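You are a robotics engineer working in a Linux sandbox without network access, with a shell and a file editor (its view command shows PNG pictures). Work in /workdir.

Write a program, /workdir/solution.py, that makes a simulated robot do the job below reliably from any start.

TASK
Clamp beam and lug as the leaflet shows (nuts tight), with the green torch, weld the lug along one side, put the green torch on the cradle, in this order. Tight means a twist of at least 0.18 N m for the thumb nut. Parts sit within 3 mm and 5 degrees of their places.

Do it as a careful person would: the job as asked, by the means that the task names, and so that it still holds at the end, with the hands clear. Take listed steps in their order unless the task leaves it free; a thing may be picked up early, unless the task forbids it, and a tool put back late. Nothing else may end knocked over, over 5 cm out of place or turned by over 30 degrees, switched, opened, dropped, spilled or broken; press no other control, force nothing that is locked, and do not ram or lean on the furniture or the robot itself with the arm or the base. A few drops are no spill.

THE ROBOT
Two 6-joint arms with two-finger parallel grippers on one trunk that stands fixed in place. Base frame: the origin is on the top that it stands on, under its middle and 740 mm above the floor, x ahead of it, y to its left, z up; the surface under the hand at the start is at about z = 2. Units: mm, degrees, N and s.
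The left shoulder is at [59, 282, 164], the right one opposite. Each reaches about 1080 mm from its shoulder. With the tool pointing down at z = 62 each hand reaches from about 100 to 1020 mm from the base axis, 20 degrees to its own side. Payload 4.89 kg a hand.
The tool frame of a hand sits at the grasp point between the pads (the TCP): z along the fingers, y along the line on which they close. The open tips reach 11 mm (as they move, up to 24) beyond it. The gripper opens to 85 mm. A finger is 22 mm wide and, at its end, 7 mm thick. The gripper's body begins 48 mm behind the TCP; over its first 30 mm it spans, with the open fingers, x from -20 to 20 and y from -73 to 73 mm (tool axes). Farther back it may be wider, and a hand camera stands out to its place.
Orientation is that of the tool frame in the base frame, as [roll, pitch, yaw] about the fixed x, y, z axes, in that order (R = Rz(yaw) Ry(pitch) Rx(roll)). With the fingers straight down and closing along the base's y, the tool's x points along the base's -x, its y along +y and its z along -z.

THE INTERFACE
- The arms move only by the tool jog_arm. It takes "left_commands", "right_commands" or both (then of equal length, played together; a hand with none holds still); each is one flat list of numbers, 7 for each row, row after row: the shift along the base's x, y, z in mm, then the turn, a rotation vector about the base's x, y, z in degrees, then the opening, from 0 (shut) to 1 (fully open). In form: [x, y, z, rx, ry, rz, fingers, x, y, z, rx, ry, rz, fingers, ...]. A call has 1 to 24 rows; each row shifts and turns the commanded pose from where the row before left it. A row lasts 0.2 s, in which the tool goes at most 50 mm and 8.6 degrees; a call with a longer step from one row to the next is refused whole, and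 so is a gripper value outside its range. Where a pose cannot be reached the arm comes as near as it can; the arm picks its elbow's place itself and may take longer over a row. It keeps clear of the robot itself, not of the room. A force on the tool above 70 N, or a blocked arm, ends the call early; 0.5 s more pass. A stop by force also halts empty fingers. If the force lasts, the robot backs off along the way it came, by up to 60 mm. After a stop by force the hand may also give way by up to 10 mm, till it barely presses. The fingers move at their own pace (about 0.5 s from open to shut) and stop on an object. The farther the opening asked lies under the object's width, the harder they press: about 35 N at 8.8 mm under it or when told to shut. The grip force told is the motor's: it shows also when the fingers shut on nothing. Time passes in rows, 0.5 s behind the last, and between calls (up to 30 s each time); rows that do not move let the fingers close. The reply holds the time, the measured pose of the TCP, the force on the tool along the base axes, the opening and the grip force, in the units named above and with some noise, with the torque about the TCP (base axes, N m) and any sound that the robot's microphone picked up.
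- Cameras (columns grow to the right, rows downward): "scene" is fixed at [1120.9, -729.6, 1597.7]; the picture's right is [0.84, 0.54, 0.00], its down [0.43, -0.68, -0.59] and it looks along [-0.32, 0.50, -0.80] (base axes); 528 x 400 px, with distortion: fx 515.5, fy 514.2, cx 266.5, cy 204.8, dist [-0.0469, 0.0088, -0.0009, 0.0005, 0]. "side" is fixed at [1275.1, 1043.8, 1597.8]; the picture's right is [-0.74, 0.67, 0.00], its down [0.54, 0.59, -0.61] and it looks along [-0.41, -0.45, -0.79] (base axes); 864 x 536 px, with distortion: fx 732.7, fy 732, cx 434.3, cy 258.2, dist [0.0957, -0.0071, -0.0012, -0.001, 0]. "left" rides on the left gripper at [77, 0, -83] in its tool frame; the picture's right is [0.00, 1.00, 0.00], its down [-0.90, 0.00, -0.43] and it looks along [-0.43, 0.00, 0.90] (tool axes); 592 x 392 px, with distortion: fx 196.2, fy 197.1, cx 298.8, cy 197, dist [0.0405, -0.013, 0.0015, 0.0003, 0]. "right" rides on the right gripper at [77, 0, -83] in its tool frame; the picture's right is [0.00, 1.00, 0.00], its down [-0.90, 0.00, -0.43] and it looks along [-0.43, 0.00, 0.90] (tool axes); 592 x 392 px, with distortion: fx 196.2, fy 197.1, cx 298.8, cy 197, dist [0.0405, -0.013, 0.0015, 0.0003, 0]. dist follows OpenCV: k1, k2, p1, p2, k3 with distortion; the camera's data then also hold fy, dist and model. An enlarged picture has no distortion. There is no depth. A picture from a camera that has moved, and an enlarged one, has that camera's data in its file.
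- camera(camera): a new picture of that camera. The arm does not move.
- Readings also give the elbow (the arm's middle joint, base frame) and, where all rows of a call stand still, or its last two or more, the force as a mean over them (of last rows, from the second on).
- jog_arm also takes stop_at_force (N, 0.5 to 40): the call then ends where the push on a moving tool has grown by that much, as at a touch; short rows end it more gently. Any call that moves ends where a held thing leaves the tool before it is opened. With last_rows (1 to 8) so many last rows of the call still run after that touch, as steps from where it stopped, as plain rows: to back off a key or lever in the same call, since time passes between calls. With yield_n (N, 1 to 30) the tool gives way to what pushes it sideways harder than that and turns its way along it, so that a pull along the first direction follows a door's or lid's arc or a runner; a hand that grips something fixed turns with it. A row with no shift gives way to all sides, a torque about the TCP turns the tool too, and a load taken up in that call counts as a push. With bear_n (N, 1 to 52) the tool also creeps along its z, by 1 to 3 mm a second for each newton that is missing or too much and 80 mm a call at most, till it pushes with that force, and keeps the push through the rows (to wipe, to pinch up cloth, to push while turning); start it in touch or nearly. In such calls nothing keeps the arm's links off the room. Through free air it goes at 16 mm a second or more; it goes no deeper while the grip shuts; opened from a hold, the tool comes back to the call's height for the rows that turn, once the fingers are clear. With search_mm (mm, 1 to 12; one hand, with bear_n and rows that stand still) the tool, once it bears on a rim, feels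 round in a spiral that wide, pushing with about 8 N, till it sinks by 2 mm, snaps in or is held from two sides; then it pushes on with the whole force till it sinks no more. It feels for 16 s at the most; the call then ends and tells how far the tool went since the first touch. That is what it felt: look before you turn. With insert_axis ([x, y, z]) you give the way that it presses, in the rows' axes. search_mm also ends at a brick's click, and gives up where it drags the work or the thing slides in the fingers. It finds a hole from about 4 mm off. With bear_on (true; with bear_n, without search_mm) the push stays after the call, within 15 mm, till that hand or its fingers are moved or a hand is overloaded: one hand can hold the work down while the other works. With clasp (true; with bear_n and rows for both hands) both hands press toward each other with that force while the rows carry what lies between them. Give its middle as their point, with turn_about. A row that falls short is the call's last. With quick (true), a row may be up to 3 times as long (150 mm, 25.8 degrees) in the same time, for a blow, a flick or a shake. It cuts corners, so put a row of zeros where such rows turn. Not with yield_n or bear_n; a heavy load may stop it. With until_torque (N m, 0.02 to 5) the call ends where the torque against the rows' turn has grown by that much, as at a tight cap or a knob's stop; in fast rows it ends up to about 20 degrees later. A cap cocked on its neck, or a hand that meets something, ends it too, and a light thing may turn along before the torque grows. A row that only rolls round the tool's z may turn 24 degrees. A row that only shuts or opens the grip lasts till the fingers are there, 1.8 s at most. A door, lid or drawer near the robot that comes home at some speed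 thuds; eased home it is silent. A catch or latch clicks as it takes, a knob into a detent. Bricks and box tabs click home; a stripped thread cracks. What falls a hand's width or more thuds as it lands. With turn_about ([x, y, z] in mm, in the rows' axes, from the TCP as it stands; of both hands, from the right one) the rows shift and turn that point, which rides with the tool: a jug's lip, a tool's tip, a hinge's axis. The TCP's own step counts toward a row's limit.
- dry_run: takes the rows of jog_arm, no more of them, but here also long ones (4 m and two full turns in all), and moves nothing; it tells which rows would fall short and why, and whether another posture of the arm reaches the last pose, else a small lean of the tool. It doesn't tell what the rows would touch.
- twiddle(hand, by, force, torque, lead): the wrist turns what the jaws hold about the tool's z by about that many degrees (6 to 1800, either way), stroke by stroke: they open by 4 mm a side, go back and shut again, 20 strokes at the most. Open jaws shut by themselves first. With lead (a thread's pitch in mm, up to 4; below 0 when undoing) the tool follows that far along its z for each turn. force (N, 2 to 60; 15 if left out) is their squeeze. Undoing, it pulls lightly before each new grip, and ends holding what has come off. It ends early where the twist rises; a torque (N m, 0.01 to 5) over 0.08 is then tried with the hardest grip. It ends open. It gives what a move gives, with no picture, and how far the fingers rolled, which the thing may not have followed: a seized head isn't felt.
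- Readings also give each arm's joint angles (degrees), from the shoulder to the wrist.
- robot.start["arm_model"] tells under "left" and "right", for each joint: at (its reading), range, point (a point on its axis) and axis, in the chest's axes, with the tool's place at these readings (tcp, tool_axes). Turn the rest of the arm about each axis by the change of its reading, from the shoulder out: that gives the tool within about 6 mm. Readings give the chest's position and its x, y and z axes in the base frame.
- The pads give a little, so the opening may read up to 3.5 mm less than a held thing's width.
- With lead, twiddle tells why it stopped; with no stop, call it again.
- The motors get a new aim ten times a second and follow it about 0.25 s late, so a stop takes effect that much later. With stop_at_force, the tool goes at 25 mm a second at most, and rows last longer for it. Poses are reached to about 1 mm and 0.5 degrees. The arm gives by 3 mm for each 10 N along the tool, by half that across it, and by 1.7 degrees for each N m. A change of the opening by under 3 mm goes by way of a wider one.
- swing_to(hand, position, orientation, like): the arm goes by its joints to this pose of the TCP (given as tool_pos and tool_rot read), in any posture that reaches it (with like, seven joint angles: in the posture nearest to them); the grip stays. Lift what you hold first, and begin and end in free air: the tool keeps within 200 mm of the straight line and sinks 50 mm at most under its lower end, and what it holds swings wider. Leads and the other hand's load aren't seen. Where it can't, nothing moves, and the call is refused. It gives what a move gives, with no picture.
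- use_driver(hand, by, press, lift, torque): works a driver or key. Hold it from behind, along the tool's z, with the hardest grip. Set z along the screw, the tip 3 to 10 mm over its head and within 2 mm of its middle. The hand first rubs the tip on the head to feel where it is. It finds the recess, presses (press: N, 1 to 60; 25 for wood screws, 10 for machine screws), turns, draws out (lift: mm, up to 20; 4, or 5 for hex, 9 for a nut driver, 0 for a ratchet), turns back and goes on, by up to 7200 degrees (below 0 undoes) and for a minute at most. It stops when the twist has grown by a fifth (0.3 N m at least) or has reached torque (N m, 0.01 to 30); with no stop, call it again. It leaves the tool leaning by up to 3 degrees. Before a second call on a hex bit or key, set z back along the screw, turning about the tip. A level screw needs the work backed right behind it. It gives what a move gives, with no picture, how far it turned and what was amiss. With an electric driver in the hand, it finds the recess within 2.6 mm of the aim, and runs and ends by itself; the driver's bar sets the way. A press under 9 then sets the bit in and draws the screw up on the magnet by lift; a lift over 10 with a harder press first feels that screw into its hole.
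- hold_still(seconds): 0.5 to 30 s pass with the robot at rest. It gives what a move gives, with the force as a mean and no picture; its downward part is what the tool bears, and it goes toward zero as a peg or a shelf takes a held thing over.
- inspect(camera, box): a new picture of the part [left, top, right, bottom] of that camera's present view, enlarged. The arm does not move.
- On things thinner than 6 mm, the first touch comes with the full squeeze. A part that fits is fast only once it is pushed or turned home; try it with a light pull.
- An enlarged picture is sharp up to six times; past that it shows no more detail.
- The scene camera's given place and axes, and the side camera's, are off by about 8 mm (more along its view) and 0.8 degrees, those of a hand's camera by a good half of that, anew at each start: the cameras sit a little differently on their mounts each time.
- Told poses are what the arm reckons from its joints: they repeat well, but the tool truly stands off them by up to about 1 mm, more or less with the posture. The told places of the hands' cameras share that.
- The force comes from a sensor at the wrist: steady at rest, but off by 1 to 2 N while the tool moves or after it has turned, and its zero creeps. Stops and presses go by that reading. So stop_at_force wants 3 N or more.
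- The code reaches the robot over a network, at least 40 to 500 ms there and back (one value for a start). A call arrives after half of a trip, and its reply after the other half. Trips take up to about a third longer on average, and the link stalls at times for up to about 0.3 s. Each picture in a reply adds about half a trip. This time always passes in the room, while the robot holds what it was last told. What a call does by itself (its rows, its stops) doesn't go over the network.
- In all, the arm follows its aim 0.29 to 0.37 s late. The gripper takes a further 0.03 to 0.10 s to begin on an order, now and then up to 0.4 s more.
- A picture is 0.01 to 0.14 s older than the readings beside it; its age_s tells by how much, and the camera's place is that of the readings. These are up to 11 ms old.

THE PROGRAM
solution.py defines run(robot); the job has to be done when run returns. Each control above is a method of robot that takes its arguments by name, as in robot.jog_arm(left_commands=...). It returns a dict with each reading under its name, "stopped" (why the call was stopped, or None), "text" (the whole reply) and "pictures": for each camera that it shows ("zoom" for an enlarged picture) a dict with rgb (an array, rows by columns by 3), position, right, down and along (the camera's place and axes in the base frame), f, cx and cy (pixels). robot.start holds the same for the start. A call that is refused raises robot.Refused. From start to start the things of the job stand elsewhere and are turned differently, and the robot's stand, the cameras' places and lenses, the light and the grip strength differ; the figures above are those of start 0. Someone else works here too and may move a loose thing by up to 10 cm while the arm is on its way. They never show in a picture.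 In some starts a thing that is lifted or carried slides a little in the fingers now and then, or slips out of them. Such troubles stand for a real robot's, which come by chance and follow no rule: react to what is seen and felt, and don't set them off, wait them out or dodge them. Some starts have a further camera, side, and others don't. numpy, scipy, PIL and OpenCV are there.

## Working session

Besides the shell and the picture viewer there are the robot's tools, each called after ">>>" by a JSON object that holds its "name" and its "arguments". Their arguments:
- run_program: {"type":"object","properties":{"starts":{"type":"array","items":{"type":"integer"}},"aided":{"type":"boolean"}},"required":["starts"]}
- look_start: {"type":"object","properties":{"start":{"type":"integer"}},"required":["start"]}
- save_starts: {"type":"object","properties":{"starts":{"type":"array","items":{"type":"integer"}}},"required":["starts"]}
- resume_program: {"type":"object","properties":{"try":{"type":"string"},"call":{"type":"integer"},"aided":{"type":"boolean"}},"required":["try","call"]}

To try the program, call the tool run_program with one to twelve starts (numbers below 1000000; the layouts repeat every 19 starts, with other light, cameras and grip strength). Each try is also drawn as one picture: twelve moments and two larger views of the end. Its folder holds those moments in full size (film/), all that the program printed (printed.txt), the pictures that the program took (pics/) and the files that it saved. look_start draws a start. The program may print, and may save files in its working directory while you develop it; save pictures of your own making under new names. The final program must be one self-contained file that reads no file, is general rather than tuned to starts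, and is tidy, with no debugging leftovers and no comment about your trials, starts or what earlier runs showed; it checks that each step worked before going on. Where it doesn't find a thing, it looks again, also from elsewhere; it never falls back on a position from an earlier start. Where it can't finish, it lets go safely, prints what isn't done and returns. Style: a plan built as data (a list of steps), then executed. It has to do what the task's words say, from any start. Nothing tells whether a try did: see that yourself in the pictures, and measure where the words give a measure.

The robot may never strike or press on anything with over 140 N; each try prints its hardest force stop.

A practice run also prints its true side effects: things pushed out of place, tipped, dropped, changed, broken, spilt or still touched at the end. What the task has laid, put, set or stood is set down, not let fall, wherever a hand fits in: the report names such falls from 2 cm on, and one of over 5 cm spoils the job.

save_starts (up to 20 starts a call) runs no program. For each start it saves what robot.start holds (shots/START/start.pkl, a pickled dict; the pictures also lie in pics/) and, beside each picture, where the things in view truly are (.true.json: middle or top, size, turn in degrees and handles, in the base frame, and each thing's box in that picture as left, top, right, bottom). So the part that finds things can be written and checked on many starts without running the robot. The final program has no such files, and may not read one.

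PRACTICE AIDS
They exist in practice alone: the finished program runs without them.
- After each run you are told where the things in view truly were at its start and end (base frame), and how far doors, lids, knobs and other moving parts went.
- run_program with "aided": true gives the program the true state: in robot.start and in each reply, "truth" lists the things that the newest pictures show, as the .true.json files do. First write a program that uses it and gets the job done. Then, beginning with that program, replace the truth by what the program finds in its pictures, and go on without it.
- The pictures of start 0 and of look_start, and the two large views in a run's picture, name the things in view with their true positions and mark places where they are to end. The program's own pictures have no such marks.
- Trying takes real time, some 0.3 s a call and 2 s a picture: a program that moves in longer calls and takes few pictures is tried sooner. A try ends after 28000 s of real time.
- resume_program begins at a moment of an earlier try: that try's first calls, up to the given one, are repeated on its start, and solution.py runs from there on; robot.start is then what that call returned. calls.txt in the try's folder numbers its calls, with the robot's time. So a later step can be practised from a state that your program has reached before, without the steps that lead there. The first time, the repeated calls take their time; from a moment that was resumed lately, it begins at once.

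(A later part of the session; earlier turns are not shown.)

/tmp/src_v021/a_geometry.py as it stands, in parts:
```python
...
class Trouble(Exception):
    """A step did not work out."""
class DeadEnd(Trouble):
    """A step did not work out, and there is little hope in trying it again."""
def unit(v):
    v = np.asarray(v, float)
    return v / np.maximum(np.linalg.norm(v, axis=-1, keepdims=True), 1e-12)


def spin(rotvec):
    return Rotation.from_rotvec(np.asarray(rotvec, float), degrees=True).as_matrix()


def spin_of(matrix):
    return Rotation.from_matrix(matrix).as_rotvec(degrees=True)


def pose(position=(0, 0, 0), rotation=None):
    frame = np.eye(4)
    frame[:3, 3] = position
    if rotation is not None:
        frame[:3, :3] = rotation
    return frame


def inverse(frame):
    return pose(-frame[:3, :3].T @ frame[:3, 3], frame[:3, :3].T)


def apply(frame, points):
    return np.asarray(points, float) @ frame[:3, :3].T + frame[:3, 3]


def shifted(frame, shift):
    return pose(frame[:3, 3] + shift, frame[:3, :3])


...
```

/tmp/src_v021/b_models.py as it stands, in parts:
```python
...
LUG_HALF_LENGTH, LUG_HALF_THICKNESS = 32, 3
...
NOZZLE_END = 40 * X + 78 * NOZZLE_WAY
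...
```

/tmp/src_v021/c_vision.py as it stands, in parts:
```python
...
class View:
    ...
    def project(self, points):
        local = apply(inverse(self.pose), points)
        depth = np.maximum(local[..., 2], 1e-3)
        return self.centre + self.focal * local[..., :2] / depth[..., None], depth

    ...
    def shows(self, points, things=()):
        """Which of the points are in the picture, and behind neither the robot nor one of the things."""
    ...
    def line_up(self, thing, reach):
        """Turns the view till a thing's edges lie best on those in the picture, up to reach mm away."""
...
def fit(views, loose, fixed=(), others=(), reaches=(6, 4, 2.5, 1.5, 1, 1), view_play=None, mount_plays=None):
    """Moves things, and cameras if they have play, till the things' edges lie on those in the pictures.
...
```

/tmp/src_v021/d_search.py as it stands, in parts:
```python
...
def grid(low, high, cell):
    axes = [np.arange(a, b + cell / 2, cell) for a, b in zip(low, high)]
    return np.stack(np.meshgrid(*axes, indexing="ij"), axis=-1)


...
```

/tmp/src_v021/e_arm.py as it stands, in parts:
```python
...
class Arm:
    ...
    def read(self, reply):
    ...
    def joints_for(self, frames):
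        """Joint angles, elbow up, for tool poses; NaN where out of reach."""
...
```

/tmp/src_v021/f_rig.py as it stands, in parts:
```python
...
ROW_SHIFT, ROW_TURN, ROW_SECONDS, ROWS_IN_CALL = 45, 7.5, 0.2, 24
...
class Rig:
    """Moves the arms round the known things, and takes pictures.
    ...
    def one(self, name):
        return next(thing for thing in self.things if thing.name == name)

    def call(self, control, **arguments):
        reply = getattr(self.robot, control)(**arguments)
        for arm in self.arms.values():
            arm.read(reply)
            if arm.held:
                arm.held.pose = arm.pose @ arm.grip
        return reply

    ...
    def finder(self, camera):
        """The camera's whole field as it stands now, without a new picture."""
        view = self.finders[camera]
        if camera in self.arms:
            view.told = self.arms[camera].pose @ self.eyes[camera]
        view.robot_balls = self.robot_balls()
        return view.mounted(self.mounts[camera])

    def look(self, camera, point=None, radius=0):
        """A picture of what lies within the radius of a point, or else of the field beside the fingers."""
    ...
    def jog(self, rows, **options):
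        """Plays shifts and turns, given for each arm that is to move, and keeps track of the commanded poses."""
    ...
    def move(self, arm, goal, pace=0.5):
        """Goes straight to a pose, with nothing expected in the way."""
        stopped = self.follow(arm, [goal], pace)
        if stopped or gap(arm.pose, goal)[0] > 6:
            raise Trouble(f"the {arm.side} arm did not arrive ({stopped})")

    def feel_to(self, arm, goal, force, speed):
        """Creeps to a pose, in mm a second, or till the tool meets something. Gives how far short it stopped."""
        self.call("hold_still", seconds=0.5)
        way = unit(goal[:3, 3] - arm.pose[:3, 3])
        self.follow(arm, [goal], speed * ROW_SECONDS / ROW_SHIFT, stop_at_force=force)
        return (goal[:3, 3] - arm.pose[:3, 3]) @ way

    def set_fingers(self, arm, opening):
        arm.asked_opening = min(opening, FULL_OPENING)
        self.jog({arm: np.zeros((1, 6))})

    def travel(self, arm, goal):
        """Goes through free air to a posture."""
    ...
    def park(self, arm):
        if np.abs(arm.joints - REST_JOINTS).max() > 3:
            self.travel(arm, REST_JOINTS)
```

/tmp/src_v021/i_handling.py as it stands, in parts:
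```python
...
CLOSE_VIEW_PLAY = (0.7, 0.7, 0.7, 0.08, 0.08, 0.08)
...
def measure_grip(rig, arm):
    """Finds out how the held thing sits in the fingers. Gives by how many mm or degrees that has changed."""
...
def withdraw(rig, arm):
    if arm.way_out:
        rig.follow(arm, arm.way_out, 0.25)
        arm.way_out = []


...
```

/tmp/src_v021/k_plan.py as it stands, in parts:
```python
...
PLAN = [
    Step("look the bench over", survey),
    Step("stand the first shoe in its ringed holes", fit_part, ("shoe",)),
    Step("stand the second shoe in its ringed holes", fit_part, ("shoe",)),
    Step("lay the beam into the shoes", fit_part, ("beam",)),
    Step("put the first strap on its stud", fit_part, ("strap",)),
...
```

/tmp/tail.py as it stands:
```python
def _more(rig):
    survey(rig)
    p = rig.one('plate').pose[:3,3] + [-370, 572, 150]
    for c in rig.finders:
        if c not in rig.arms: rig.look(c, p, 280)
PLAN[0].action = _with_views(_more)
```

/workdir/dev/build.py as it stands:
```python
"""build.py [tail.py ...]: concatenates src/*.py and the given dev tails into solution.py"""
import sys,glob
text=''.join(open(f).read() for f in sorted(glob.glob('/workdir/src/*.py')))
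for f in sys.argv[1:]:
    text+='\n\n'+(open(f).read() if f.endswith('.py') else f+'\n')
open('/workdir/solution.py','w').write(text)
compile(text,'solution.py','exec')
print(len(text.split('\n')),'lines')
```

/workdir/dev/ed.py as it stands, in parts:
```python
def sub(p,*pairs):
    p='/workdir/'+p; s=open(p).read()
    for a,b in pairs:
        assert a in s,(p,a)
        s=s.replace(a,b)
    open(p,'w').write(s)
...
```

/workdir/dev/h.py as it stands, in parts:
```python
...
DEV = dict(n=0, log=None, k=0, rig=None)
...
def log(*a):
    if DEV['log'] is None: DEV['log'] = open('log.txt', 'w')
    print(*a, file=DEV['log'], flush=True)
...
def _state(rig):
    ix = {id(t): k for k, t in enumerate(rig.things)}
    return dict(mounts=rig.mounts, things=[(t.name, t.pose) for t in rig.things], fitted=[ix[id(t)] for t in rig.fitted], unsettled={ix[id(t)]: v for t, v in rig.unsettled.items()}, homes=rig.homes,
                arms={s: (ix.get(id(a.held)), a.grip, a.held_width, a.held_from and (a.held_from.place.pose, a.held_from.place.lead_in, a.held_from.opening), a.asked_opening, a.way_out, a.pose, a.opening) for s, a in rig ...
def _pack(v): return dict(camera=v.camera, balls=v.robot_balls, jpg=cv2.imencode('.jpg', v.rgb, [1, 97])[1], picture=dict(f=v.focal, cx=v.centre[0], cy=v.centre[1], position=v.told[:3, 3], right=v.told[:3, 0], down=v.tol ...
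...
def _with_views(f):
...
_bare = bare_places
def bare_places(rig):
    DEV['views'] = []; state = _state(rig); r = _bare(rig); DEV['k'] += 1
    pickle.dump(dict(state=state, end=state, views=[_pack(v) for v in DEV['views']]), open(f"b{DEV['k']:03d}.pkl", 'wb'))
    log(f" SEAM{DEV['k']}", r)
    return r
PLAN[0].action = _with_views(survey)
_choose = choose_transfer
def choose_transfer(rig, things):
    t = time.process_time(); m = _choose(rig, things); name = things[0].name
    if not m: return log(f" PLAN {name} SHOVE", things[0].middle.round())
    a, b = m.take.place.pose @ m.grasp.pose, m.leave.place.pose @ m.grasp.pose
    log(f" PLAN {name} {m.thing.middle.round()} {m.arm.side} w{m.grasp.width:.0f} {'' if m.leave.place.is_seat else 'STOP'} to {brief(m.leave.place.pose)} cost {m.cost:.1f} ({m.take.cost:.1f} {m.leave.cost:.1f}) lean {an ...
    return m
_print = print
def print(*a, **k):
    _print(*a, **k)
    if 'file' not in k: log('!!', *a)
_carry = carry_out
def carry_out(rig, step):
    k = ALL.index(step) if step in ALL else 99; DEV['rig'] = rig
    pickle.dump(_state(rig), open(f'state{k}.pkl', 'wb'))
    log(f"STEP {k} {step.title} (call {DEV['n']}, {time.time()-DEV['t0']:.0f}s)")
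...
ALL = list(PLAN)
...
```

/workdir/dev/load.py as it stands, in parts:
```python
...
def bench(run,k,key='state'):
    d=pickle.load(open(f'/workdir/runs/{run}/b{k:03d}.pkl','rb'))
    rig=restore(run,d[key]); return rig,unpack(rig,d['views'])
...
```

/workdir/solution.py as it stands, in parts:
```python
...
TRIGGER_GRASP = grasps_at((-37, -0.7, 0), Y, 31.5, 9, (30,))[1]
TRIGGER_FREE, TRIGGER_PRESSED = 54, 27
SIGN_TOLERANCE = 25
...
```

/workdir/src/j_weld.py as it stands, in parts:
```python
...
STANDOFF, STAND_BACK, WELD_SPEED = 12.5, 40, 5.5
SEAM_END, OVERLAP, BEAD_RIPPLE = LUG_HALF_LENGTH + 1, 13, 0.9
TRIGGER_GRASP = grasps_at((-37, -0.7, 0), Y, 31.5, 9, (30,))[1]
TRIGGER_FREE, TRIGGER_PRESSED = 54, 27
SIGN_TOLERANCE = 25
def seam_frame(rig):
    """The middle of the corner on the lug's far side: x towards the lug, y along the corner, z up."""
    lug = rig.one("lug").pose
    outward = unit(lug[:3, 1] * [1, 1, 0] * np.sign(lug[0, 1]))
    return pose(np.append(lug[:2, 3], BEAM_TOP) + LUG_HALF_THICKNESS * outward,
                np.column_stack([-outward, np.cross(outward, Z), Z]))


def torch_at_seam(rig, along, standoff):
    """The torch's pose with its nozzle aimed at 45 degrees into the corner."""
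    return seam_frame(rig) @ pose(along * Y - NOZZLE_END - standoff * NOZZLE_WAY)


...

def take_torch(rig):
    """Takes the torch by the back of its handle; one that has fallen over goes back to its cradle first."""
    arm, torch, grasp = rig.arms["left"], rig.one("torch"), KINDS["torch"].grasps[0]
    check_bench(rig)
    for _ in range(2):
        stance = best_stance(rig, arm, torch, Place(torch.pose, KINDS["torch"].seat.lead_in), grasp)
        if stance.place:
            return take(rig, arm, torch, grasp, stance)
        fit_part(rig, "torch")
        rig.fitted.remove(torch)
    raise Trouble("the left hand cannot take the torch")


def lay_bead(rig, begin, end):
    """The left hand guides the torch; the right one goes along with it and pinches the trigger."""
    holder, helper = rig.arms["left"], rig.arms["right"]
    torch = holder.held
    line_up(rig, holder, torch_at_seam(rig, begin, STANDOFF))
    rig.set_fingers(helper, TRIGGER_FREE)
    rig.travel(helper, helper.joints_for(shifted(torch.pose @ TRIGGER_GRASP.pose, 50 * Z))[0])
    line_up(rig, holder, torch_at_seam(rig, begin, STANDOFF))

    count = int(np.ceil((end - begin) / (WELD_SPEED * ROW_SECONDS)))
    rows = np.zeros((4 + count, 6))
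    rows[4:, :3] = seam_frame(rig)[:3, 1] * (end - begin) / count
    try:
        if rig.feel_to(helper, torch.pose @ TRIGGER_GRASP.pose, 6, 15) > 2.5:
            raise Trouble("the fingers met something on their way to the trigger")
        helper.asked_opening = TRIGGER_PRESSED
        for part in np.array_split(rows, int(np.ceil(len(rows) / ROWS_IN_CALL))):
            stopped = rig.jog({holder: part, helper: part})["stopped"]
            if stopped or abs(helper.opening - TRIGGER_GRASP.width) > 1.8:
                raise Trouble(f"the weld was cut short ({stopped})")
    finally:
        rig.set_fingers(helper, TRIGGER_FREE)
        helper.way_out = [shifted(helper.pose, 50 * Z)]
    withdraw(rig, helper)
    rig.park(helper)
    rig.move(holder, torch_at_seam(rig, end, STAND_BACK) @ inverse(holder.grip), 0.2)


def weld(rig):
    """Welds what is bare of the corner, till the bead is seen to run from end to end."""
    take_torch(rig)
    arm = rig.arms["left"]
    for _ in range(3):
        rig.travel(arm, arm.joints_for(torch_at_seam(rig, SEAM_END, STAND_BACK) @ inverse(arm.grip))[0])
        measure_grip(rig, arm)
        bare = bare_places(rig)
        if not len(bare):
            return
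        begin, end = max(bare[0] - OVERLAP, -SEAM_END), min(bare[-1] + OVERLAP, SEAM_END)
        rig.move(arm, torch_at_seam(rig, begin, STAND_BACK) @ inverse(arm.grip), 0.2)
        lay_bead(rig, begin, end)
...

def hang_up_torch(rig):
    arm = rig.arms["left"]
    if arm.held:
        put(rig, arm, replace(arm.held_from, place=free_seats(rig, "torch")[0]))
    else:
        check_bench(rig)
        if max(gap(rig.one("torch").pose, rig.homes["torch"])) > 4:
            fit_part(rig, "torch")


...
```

```bash
cd /workdir && cat > /tmp/v2.py <<'E'
exec(open('/workdir/dev/load.py').read())
import re
np.set_printoptions(precision=1,suppress=True,linewidth=200)
for run in ['020_start78','020_start84','020_start89','021_start91']:
    ks=[int(x) for x in re.findall(r'SEAM(\d+)',open(f'/workdir/runs/{run}/log.txt').read())]
    rig,views=bench(run,ks[1]); seam=seam_frame(rig); arm=rig.arms['left']; torch=arm.held
    v=[v for v in views if v.camera=='left'][0]
    print(run, seam[:3,3], 'mount',rig.mounts['left'][:3,3],spin_of(rig.mounts['left'][:3,:3]),'tcp',arm.pose[:3,3],arm.pose[:3,2]*100,'cam',v.pose[:3,3],v.pose[:3,2]*100, rig.finder('left').pose[:3,3], rig.finder('left').pose[:3,2]*100,rig.finder('left').centre, rig.finder('left').project(seam[:3,3]))
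E
python /tmp/v2.py
```

```text
020_start78 [492.5 149.2 132. ] mount [4.7 6.1 8.3] [ 0.3 -0.2  0.5] tcp [707.8 116.4 223.5] [-44.    0.9 -89.8] cam [681.5 120.1 323.1] [  -1.6    0.3 -100. ] [681.2 120.2 322.9] [  -1.6    0.2 -100. ] [298.8 197. ] (array([325.3,   8.7]), np.float64(193.93407796039688))
020_start84 [493.3 250.6 132. ] mount [-1.1  3.   9. ] [-0.3 -0.4  0. ] tcp [710.3 219.2 224.4] [-44.3  -0.3 -89.6] cam [681.  218.7 323.3] [  -0.8   -1.  -100. ] [680.8 218.8 323.2] [  -0.9   -1.  -100. ] [298.8 197. ] (array([333.6,   7.6]), np.float64(192.49394881285886))
020_start89 [493.2 199.5 132. ] mount [-0.8  3.9 -4. ] [ 0.   0.3 -0.1] tcp [709. 166. 229.] [-49.1   0.3 -87.1] cam [686.8 166.1 342.4] [ -6.7   0.2 -99.8] [686.5 165.8 342.3] [ -6.7   0.3 -99.8] [298.8 197. ] (array([326. ,  39.4]), np.float64(222.94147980029214))
021_start91 [493.5 249.5 132. ] mount [-0.3  2.  -5.9] [0.4 0.3 0.2] tcp [710.3 216.3 224.4] [-43.8  -0.2 -89.9] cam [679.7 216.8 338.2] [  -1.6   -0.2 -100. ] [679.6 216.8 338.1] [  -1.6   -0.2 -100. ] [298.8 197. ] (array([328. ,  24.9]), np.float64(208.87664862956092))
```

```bash
cd /workdir && python - <<'E'
import re,glob,numpy as np
R=[]
for f in sorted(glob.glob('runs/0[12]*/log.txt')):
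    if f[5:8] in('022','023'): continue
    src=open(f.replace('log.txt','solution.py')).read()
    if 'TRIGGER_PRESSED = 54, 27' not in src: continue
    m=re.findall(r'weld/lay_bead l.*? o([\d.]+) g([\d.]+) r .*? o([\d.]+) g([\d.]+)',open(f).read())
    if m: R.append(np.array(m[:3],float).mean(0))
R=np.array(R); print(len(R))
np.set_printoptions(precision=1,suppress=True,linewidth=200)
o=np.argsort(R[:,3]); print(R[o].T)
E
grep -h -o -E 'take/set_fingers r .* g[0-9.]+' runs/021_start102/log.txt runs/020_start77/log.txt runs/020_start85/log.txt| sed 's/.* o/o/'
```

```text
40
[[29.9 30.  29.9 29.9 29.9 30.  30.  30.1 30.1 29.9 29.9 30.  30.  29.9 30.  30.  30.1 30.  30.  30.1 30.  30.1 30.  30.  30.1 30.  29.9 30.  30.  30.1 30.  30.  30.  30.  30.1 30.  30.1 30.  30.
  29.9]
 [20.6 21.1 25.7 21.8 30.4 31.6 32.9 25.8 34.  27.3 34.8 36.7 29.9 36.8 24.9 25.8 30.6 38.7 42.  27.8 34.9 43.6 35.8 43.5 30.9 31.6 33.1 40.6 41.8 34.9 42.7 36.7 43.5 38.6 40.9 39.7 40.5 40.9 42.4
  41.9]
 [31.7 31.2 31.2 31.5 31.3 31.2 31.2 31.1 31.2 31.4 31.3 31.2 31.2 31.2 31.2 31.2 31.3 31.1 31.2 31.2 31.2 31.4 31.3 31.2 31.1 31.3 31.3 31.2 31.2 31.1 31.2 31.2 31.2 31.4 31.2 31.2 31.2 31.4 31.2
  31.3]
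 [ 8.2  8.5 10.6 10.7 11.5 12.6 12.7 12.8 12.8 13.7 14.1 14.2 14.5 14.5 14.7 15.  15.1 15.2 15.7 16.2 17.  17.5 17.5 18.1 18.3 18.4 19.  19.9 20.5 20.9 20.9 21.2 21.3 23.4 23.5 23.7 24.7 24.9 25.5
  26.3]]
```

```bash
cd /workdir && python - <<'E'
import re,glob,numpy as np
for f in sorted(glob.glob('runs/0[012]*/log.txt')):
    if f[5:8] in('022','023'): continue
    src=open(f.replace('log.txt','solution.py')).read(); t=open(f).read()
    p=re.findall(r'TRIGGER_PRESSED = (.*)',src)
    m=re.findall(r'weld/lay_bead l.*? o([\d.]+) g([\d.]+) r .*? o([\d.]+) g([\d.]+)',t)
    r=re.findall(r'take/move r .*? o([\d.]+) g([1-9][\d]\.\d+)',t)
    if m and r: print(f[5:-8],p,np.array(m[:3],float).mean(0).round(1),r[:3])
E
```

```text
013_start43 ['54, 27'] [29.9 21.8 31.5 10.7] [('68.1', '21.8')]
014_start38 ['54, 27'] [30.  24.9 31.2 14.7] [('30.0', '24.5')]
014_start4 ['54, 27'] [30.  42.7 31.2 20.9] [('41.2', '41.9')]
014_start40 ['54, 27'] [30.  42.  31.2 15.7] [('22.0', '41.7')]
014_start45 ['54, 27'] [30.  43.5 31.2 18.1] [('30.0', '43.7'), ('40.8', '43.7')]
014_start49 ['54, 27'] [30.1 25.8 31.1 12.8] [('22.0', '26.0')]
014_start50 ['54, 27'] [29.9 36.8 31.2 14.5] [('29.9', '36.4')]
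020_start78 ['54, 27'] [30.  40.6 31.2 19.9] [('22.0', '40.5')]
020_start82 ['54, 27'] [30.1 30.9 31.1 18.3] [('41.2', '30.9')]
020_start84 ['54, 27'] [29.9 34.8 31.3 14.1] [('22.0', '34.5')]
020_start90 ['54, 27'] [29.9 27.3 31.4 13.7] [('29.9', '27.8')]
020_start93 ['54, 27'] [30.  36.7 31.2 21.2] [('22.0', '36.4'), ('6.0', '36.3')]
021_start109 ['54, 27'] [29.9 25.7 31.2 10.6] [('29.9', '25.8')]
021_start112 ['54, 27'] [30.  32.9 31.2 12.7] [('21.8', '32.6')]
021_start86 ['54, 27'] [30.1 40.9 31.2 23.5] [('41.3', '40.4')]
021_start87 ['54, 27'] [30.  39.7 31.2 23.7] [('30.0', '39.9'), ('22.0', '39.3'), ('28.9', '40.1')]
021_start88 ['54, 27'] [30.  40.9 31.4 24.9] [('30.0', '40.9'), ('30.0', '40.3'), ('30.0', '40.4')]
021_start92 ['54, 27'] [30.  43.5 31.2 21.3] [('41.2', '43.9')]
```

```bash
cd /workdir && python - <<'E'
import sys; sys.path.insert(0,'dev')
from ed import *
p='src/j_weld.py'
sub(p,("SEAM_END, OVERLAP, BEAD_RIPPLE = LUG_HALF_LENGTH + 1, 13, 0.9","SEAM_END, OVERLAP, BEAD_RIPPLE, NOZZLE_DRIFT = LUG_HALF_LENGTH + 1, 13, 2, 2.5"),
 ("TRIGGER_FREE, TRIGGER_PRESSED = 54, 27","TRIGGER_FREE, TRIGGER_PRESSED = 54, 29"))
s=open(p).read()
a=s.index('def bare_places'); b=s.index('def take_torch')
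s=s[:a]+'''def bare_places(rig):
    """The places along the corner that show no bead. A bead is rippled, where the bare corner is smooth."""
    arm, seam = rig.arms["left"], seam_frame(rig)
    lookout = shifted(torch_at_seam(rig, 60, 25), 60 * Z) @ pose(rotation=spin(6 * Y))
    rig.travel(arm, arm.joints_for(lookout @ inverse(arm.grip))[0])
    measure_grip(rig, arm)
    view = rig.look(arm.side, seam[:3, 3], 40)
    places = np.arange(-30, 31, 5)
    patch = grid((-1.5, -2.5), (1.5, 2.5), 0.25) @ [X + Z, Y] + 2.2 * (Z - X)
    ripples = {}
    for place in places:
        points = apply(seam, patch + place * Y)
        if view.shows(points.reshape(-1, 3), rig.things).all():
            tone = cv2.remap(view.tone, np.float32(view.project(points)[0]), None, cv2.INTER_LINEAR).mean(2)
            ripples[place] = np.std(tone - ndimage.gaussian_filter1d(tone, 4, axis=1)) - view.grain
    if len(ripples) < len(places) - 3:
        raise Trouble("the corner to be welded cannot be seen")
    return places[np.interp(places, list(ripples), list(ripples.values())) < BEAD_RIPPLE]


'''+s[b:]
a=s.index('def lay_bead'); b=s.index('def hang_up_torch')
s=s[:a]+'''def lay_bead(rig, begin, end):
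    """The left hand guides the torch; the right one goes along with it and pinches the trigger.

    The pinch is light, so as not to twist the torch. Gives how far the nozzle has drifted from its aim all the same.
    """
    holder, helper = rig.arms["left"], rig.arms["right"]
    torch = holder.held
    rig.travel(holder, holder.joints_for(torch_at_seam(rig, begin, STAND_BACK) @ inverse(holder.grip))[0])
    line_up(rig, holder, torch_at_seam(rig, begin, STANDOFF))
    rig.set_fingers(helper, TRIGGER_FREE)
    rig.travel(helper, helper.joints_for(shifted(torch.pose @ TRIGGER_GRASP.pose, 50 * Z))[0])
    line_up(rig, holder, torch_at_seam(rig, begin, STANDOFF))

    count = int(np.ceil((end - begin) / (WELD_SPEED * ROW_SECONDS)))
    rows = np.zeros((4 + count, 6))
    rows[4:, :3] = seam_frame(rig)[:3, 1] * (end - begin) / count
    try:
        if rig.feel_to(helper, torch.pose @ TRIGGER_GRASP.pose, 6, 15) > 2.5:
            raise Trouble("the fingers met something on their way to the trigger")
        helper.asked_opening = TRIGGER_PRESSED
        for part in np.array_split(rows, int(np.ceil(len(rows) / ROWS_IN_CALL))):
            stopped = rig.jog({holder: part, helper: part})["stopped"]
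            if stopped or abs(helper.opening - TRIGGER_GRASP.width) > 1.8:
                raise Trouble(f"the weld was cut short ({stopped})")
    finally:
        rig.set_fingers(helper, TRIGGER_FREE)
        helper.way_out = [shifted(helper.pose, 50 * Z)]
    withdraw(rig, helper)
    aimed = apply(torch.pose, NOZZLE_END)
    measure_grip(rig, holder)
    drift = np.linalg.norm(apply(torch.pose, NOZZLE_END) - aimed)
    rig.park(helper)
    rig.move(holder, torch_at_seam(rig, end, STAND_BACK) @ inverse(holder.grip), 0.2)
    return drift


def weld(rig):
    """Welds what is bare of the corner, till the bead is seen to run from end to end."""
    take_torch(rig)
    for _ in range(3):
        bare = bare_places(rig)
        if not len(bare):
            return
        begin, end = max(bare[0] - OVERLAP, -SEAM_END), min(bare[-1] + OVERLAP, SEAM_END)
        if lay_bead(rig, begin, end) > NOZZLE_DRIFT:
            lay_bead(rig, begin, end)
    raise DeadEnd("the bead does not run from end to end")


'''+s[b:]
open(p,'w').write(s)
s=open('dev/h.py').read()
s=s.replace("""    DEV['views'] = []; state = _state(rig); r = _bare(rig); DEV['k'] += 1
    pickle.dump(dict(state=state, end=state, views=[_pack(v) for v in DEV['views']]),""","""    r = _bare(rig); state = _state(rig); DEV['k'] += 1
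    pickle.dump(dict(state=state, end=state, views=[_pack(v) for v in DEV['views'][-1:]]),""")
s=s.replace("PLAN[0].action = _with_views(survey)","""_lay = lay_bead
def lay_bead(*a):
    d = _lay(*a); log(' DRIFT', a[1:], round(d, 2)); return d
PLAN[0].action = _with_views(survey)""")
open('dev/h.py','w').write(s)
E
python dev/build.py dev/h.py "NO_SIDE=True; RESUME=('021_start91',9)"; cat /tmp/s1.py
```

```text
2191 lines
exec(open('/workdir/dev/load.py').read())
import re
run=sys.argv[1]; ks=[int(x) for x in re.findall(r'SEAM(\d+)',open(f'/workdir/runs/{run}/log.txt').read())]
ims=[]
for k in (ks[0],ks[1],ks[-1]):
    rig,views=bench(run,k); seam=seam_frame(rig)
    places=np.arange(-30,31,5); patch = grid((-1.5, -2.5), (1.5, 2.5), 0.25) @ [X + Z, Y] + 2.2 * (Z - X)
    for v in views:
        r=[]
        for place in places:
            points=apply(seam,patch+place*Y)
            tone = cv2.remap(v.tone, np.float32(v.project(points)[0]), None, cv2.INTER_LINEAR).mean(2)
            r.append(np.std(tone - ndimage.gaussian_filter1d(tone, 4, axis=1)) - v.grain if v.shows(points.reshape(-1,3),rig.things).all() else np.nan)
        print(k,v.camera,round(v.grain,2),np.round(r,1))
        ims.append(crop(v,[],[],seam[:3,3],28,H=300,label=str(k)))
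sheet(ims,len(views))
```

>>> {"name": "resume_program", "arguments": {"try": "021_start91", "call": 414}}

```text
start 91: the program ran to its end; ended at 1109 s after 93 calls; force stops 0; side effects: none; picture: runs/024_start91/film.png
truly, at the start (base frame, mm): beam shoe middle [615.0, -190.0, 59.0], turned 131.0 degrees; forked strap middle [535.0, -44.0, 47.0], turned 90.0 degrees; beam shoe middle [640.0, 121.0, 30.0], turned -73.0 degrees; forked strap middle [387.0, -138.0, 17.0], turned 134.0 degrees; narrow beam middle [673.0, 266.0, 40.0], turned 102.0 degrees; lifting lug middle [390.0, 510.0, 49.0], turned 90.0 degrees; thumb nut middle [690.0, 457.0, 9.0], turned 83.0 degrees; thumb nut middle [584.0, 476.0, 9.0], turned 85.0 degrees; green torch middle [553.0, 582.0, 63.0], turned 115.0 degrees; cradle top [553.0, 582.0, 69.0], turned 115.0 degrees; leaflet middle [191.0, -100.0, 133.0], turned 91.0 degrees; green torch trigger middle [551.0, 602.0, 85.0], slid to -0.0 (shut 0.0, open 5.0)
truly, at the end (base frame, mm): beam shoe middle [490.0, 144.0, 89.0], turned -90.0 degrees; forked strap middle [490.0, 330.0, 151.0], turned 90.0 degrees; beam shoe middle [490.0, 356.0, 89.0], turned 89.0 degrees; forked strap middle [490.0, 171.0, 151.0], turned -90.0 degrees; narrow beam middle [489.0, 250.0, 92.0], turned 90.0 degrees; lifting lug middle [490.0, 250.0, 173.0], turned -90.0 degrees; thumb nut middle [490.0, 130.0, 149.0], turned 95.0 degrees; thumb nut middle [490.0, 370.0, 149.0], turned 87.0 degrees; green torch middle [553.0, 582.0, 63.0], turned 115.0 degrees; cradle top [553.0, 582.0, 69.0], turned 115.0 degrees; weld card middle [200.0, 334.0, 84.0], turned 90.0 degrees; leaflet middle [191.0, -100.0, 133.0],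 turned 91.0 degrees
truly, parts that move: green torch trigger slides from 0 (shut) to 5 (open) mm: -0 at the start, -0 to 5 on the way, -0 at the end; bench welder switch turns from 0 (shut) to 90 (open) degrees: 90 at the start, 90 to 90 on the way, 90 at the end
```

```bash
cd /workdir && grep -E 'DRIFT|SEAM|^ M|^!!' runs/024_start91/log.txt | cut -c1-170; sed -i 's/for k in (ks\[0\],ks\[1\],ks\[-1\])/for k in ks/; s/sheet(ims,len(views))/sheet(ims,2)/; s/H=300/H=420/' /tmp/s1.py; python /tmp/s1.py 024_start91
```

```text
 M2 torch True [526.  569.   84.6] h-154.9 t0.1 moved [-0.03  0.25 -0.76] [-0.61 -0.32 -0.08] sc 0.64/396 le 0.72/347
 M3 torch True [526.6 569.9 144.2] h-155.0 t0.4 moved [-0.97 -0.25 -0.31] [ 0.29  0.26 -0.06] sc 0.59/368 le 0.77/262
 M4 torch True [607.1 188.7 265.9] h-179.8 t6.0 moved [ 0.3  -0.27  0.82] [ 0.26 -0.14  0.3 ] sc 0.57/368 ri 0.52/284 le 0.73/263
 SEAM5 [-30 -25 -20 -15 -10  -5   0   5  10  15  20  25  30]
 M6 torch True [598.5 282.5 196.8] h-180.0 t0.3 moved [-0.29 -0.29  0.14] [ 0.39 -0.05  0.05] sc 0.59/377 ri 0.57/324 le 0.71/261
 M7 torch True [598.6 282.5 196.2] h180.0 t0.2 moved [ 0.21  0.21 -0.3 ] [ 0.15  0.   -0.07] sc 0.56/377 ri 0.57/298 le 0.63/261
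 M8 torch True [598.6 216.4 195.9] h179.9 t0.8 moved [ 0.04 -0.11 -0.14] [-1.1  -0.18 -0.04] sc 0.50/375 ri 0.60/301 le 0.70/262
 DRIFT (-33, 33) 1.22
 M9 torch True [606.5 189.7 264.8] h-179.8 t6.0 moved [-0.   -0.04  0.23] [0.5  0.   0.14] sc 0.55/370 ri 0.58/332 le 0.72/263
 SEAM10 []
 M11 torch True [525.6 569.  136.9] h-155.1 t0.8 moved [-0.61  0.25 -0.42] [-0.03 -0.08 -0.18] sc 0.61/371 le 0.77/262
 M12 torch True [526.8 568.6 113.4] h-154.6 t0.8 moved [ 0.21 -0.23 -0.09] [ 0.1   0.06 -0.05] sc 0.64/360 le 0.76/264
 M13 torch True [526.2 568.6  84.5] h-154.6 t0.3 moved [ 0.04 -0.28 -0.26] [-0.23 -0.38  0.13] sc 0.65/406 le 0.73/343
5 left 0.39 [ 0.8  0.2  0.  -0.1 -0.1 -0.2 -0.1 -0.1 -0.1 -0.1  0.   0.4  1.8]
10 left 0.42 [ 8.   8.5 11.2  9.6 10.  10.6  9.7  9.1  8.   6.9  7.8  5.8  4.7]
```

View /workdir/dev/t.png

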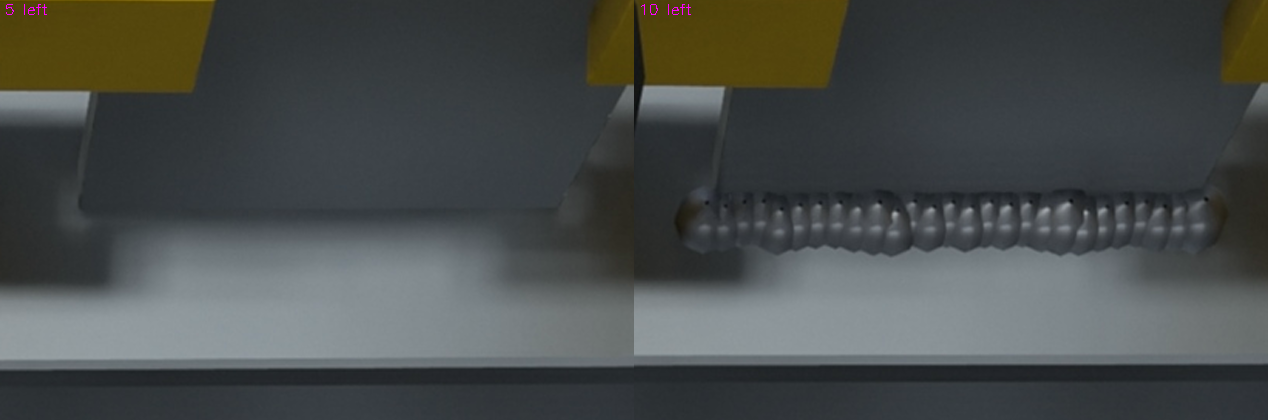

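```bash
cd /workdir && cat > dev/x4.py <<'E'
RAMP = 9
_tas = torch_at_seam
def torch_at_seam(rig, along, standoff):
    return shifted(_tas(rig, along, standoff), unit(Z - X) * RAMP * 0.707 * np.clip(along / 33, -1, 1))
_j2 = Rig.jog
def _ramp_jog(self, rows, **o):
    if len(rows) == 2:
        rows = {a: np.array(r) + np.outer(np.linalg.norm(np.array(r)[:, :3], axis=1), [*(unit(Z - X) * RAMP * 0.707 / 33), 0, 0, 0]) for a, r in rows.items()}
    return _j2(self, rows, **o)
Rig.jog = _ramp_jog
def trial(rig):
    take_torch(rig)
    bare_places(rig)
    lay_bead(rig, -33, 33)
    bare_places(rig)
def look_close(rig):
    arm, seam = rig.arms['left'], seam_frame(rig); out = []
    for elev in (80, 45, 15):
        eye = seam[:3, 3] + 130 * np.array([np.cos(np.radians(elev)), 0, np.sin(np.radians(elev))])
        tool = pose(rotation=np.diag([-1., 1, -1])); tool = pose(rotation=spin({80: 25, 45: 45, 15: 70}[elev] * Y)) @ tool
        tool[:3, 3] = eye - tool[:3, :3] @ rig.eyes['left'][:3, 3]
        try:
            rig.travel(arm, arm.joints_for(tool)[0]); rig.call('hold_still', seconds=0.5)
            v = rig.look('left', seam[:3, 3], 32); DEV['k'] += 1
            pickle.dump(dict(state=_state(rig), views=[_pack(v)]), open(f"b{DEV['k']:03d}.pkl", 'wb')); log(f" SEAM{DEV['k']}")
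        except Trouble as t: print(elev, t)
ALL[9].action = trial
ALL[11].action = look_close
E
python dev/build.py dev/h.py dev/x4.py "RESUME=('021_start91',9); NO_SIDE=True; LAST=12"
```

```text
2221 lines
```

>>> {"name": "resume_program", "arguments": {"try": "021_start91", "call": 414}}

```text
start 91: the program ran to its end; ended at 1090 s after 83 calls; force stops 0; side effects: lw card was pushed out of place; picture: runs/025_start91/film.png
truly, at the start (base frame, mm): beam shoe middle [615.0, -190.0, 59.0], turned 131.0 degrees; forked strap middle [535.0, -44.0, 47.0], turned 90.0 degrees; beam shoe middle [640.0, 121.0, 30.0], turned -73.0 degrees; forked strap middle [387.0, -138.0, 17.0], turned 134.0 degrees; narrow beam middle [673.0, 266.0, 40.0], turned 102.0 degrees; lifting lug middle [390.0, 510.0, 49.0], turned 90.0 degrees; thumb nut middle [690.0, 457.0, 9.0], turned 83.0 degrees; thumb nut middle [584.0, 476.0, 9.0], turned 85.0 degrees; green torch middle [553.0, 582.0, 63.0], turned 115.0 degrees; cradle top [553.0, 582.0, 69.0], turned 115.0 degrees; leaflet middle [191.0, -100.0, 133.0], turned 91.0 degrees; green torch trigger middle [551.0, 602.0, 85.0], slid to -0.0 (shut 0.0, open 5.0)
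truly, at the end (base frame, mm): beam shoe middle [490.0, 144.0, 89.0], turned -90.0 degrees; forked strap middle [490.0, 330.0, 151.0], turned 90.0 degrees; beam shoe middle [490.0, 356.0, 89.0], turned 89.0 degrees; forked strap middle [490.0, 171.0, 151.0], turned -90.0 degrees; narrow beam middle [489.0, 250.0, 92.0], turned 90.0 degrees; lifting lug middle [490.0, 250.0, 173.0], turned -90.0 degrees; thumb nut middle [490.0, 130.0, 149.0], turned 95.0 degrees; thumb nut middle [490.0, 370.0, 149.0], turned 87.0 degrees; green torch middle [552.0, 582.0, 63.0], turned 115.0 degrees; cradle top [553.0, 582.0, 69.0], turned 115.0 degrees; weld card middle [256.0, 343.0, 84.0], turned 101.0 degrees; green torch trigger middle [550.0, 602.0, 85.0], slid to -0.0 (shut 0.0, open 5.0); leaflet middle [191.0, -100.0, 133.0], turned 91.0 degrees
truly, parts that move: green torch trigger slides from 0 (shut) to 5 (open) mm: -0 at the start, -0 to 5 on the way, -0 at the end; bench welder switch turns from 0 (shut) to 90 (open) degrees: 90 at the start, 90 to 90 on the way, 90 at the end
```

```bash
cd /workdir && cat > /tmp/s3.py <<'E'
exec(open('/workdir/dev/load.py').read())
import re,os
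ims=[]
for run in sys.argv[1:]:
    ks=[int(x) for x in re.findall(r'SEAM(\d+)',open(f'/workdir/runs/{run}/log.txt').read())]
    for k in ks:
        rig,views=bench(run,k); seam=seam_frame(rig); v=[v for v in views if v.camera=='left'][0]
        lug=rig.one('lug')
        fit([v],{},[t for t in rig.things if t in rig.fitted],rig.things,(2.5,2,1.5,1,0.7),CLOSE_VIEW_PLAY)
        e=apply(inverse(seam),v.pose[:3,3])*[1,0,1]; e=unit(e); dn=np.array([-e[2],0,e[0]])
        pts=apply(seam,grid((-12,-42),(12,42),0.1)@[dn,-Y])
        im=cv2.remap(v.rgb[...,::-1].copy(),np.float32(v.project(pts)[0]),None,cv2.INTER_CUBIC)
        im=np.uint8(np.clip(im*(170/np.percentile(im,85)),0,255)); cv2.putText(im,f'{run} {k} elev {np.degrees(np.arcsin(e[2])):.0f}',(300,14),0,0.5,(255,0,255),1)
        im[120,::6]=(0,0,255); im[::6,420]=(0,0,255); ims.append(im)
while len(ims)%2: ims.append(ims[0]*0)
cv2.imwrite('/workdir/dev/t.png',np.vstack([np.hstack(ims[i:i+2]) for i in range(0,len(ims),2)]))
E
grep -E 'DRIFT|SEAM|^!!' runs/025_start91/log.txt; python /tmp/s3.py 024_start91 025_start91
```

```text
 SEAM5 [-30 -25 -20 -15 -10  -5   0   5  10  15  20  25  30]
 DRIFT (-33, 33) 1.77
 SEAM10 [-30 -25  20  25]
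 SEAM14
 SEAM15
 SEAM16
```

View /workdir/dev/t.png

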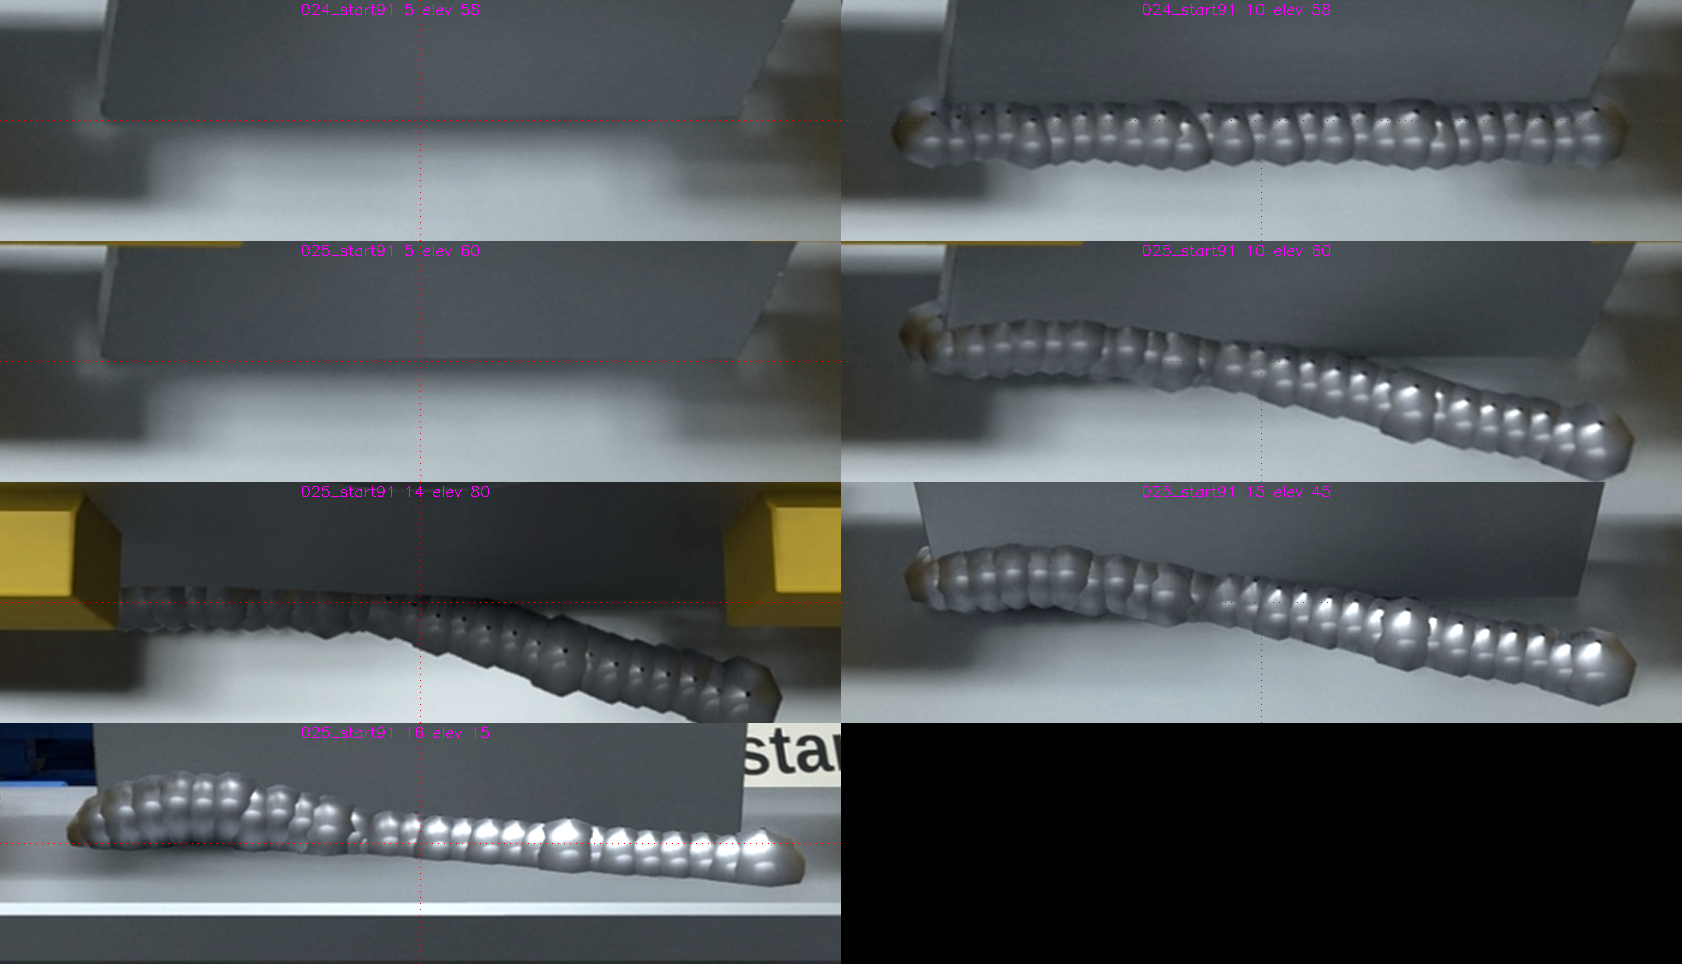

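```bash
cd /workdir && cat > /tmp/s4.py <<'E'
exec(open('/workdir/dev/load.py').read())
import re,os
np.set_printoptions(precision=1,suppress=True,linewidth=200)
ims=[];A=[]
for run in sorted(sum([glob.glob(f'/workdir/runs/{p}*') for p in sys.argv[1:]],[])):
    run=os.path.basename(run)
    ks=[int(x) for x in re.findall(r'SEAM(\d+)',open(f'/workdir/runs/{run}/log.txt').read())]
    if len(ks)<2: continue
    out=[]
    for k in ks[:2]:
        rig,views=bench(run,k); seam=seam_frame(rig); v=[v for v in views if v.camera=='left'][0]
        fit([v],{},[t for t in rig.things if t in rig.fitted],rig.things,(2.5,2,1.5,1,0.7),CLOSE_VIEW_PLAY)
        e=apply(inverse(seam),v.pose[:3,3])*[1,0,1]; e=unit(e); dn=np.array([-e[2],0,e[0]])
        pts=apply(seam,grid((-8,-42),(8,42),0.1)@[dn,-Y])
        out.append(cv2.remap(v.rgb[...,::-1].copy(),np.float32(v.project(pts)[0]),None,cv2.INTER_CUBIC))
    im=np.hstack([out[0][:,440:520],out[1][:,520:]])
    im=np.uint8(np.clip(im*(170/np.percentile(im,85)),0,255)); cv2.putText(im,f'{run} {np.degrees(np.arcsin(e[2])):.0f}',(100,14),0,0.5,(255,0,255),1)
    im[80,::4]=(0,0,255); ims.append(im)
while len(ims)%4: ims.append(ims[0]*0)
cv2.imwrite('/workdir/dev/t.png',np.vstack([np.hstack(ims[i:i+4]) for i in range(0,len(ims),4)]))
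E
python /tmp/s4.py 020 021
```

```text
(no output)
```

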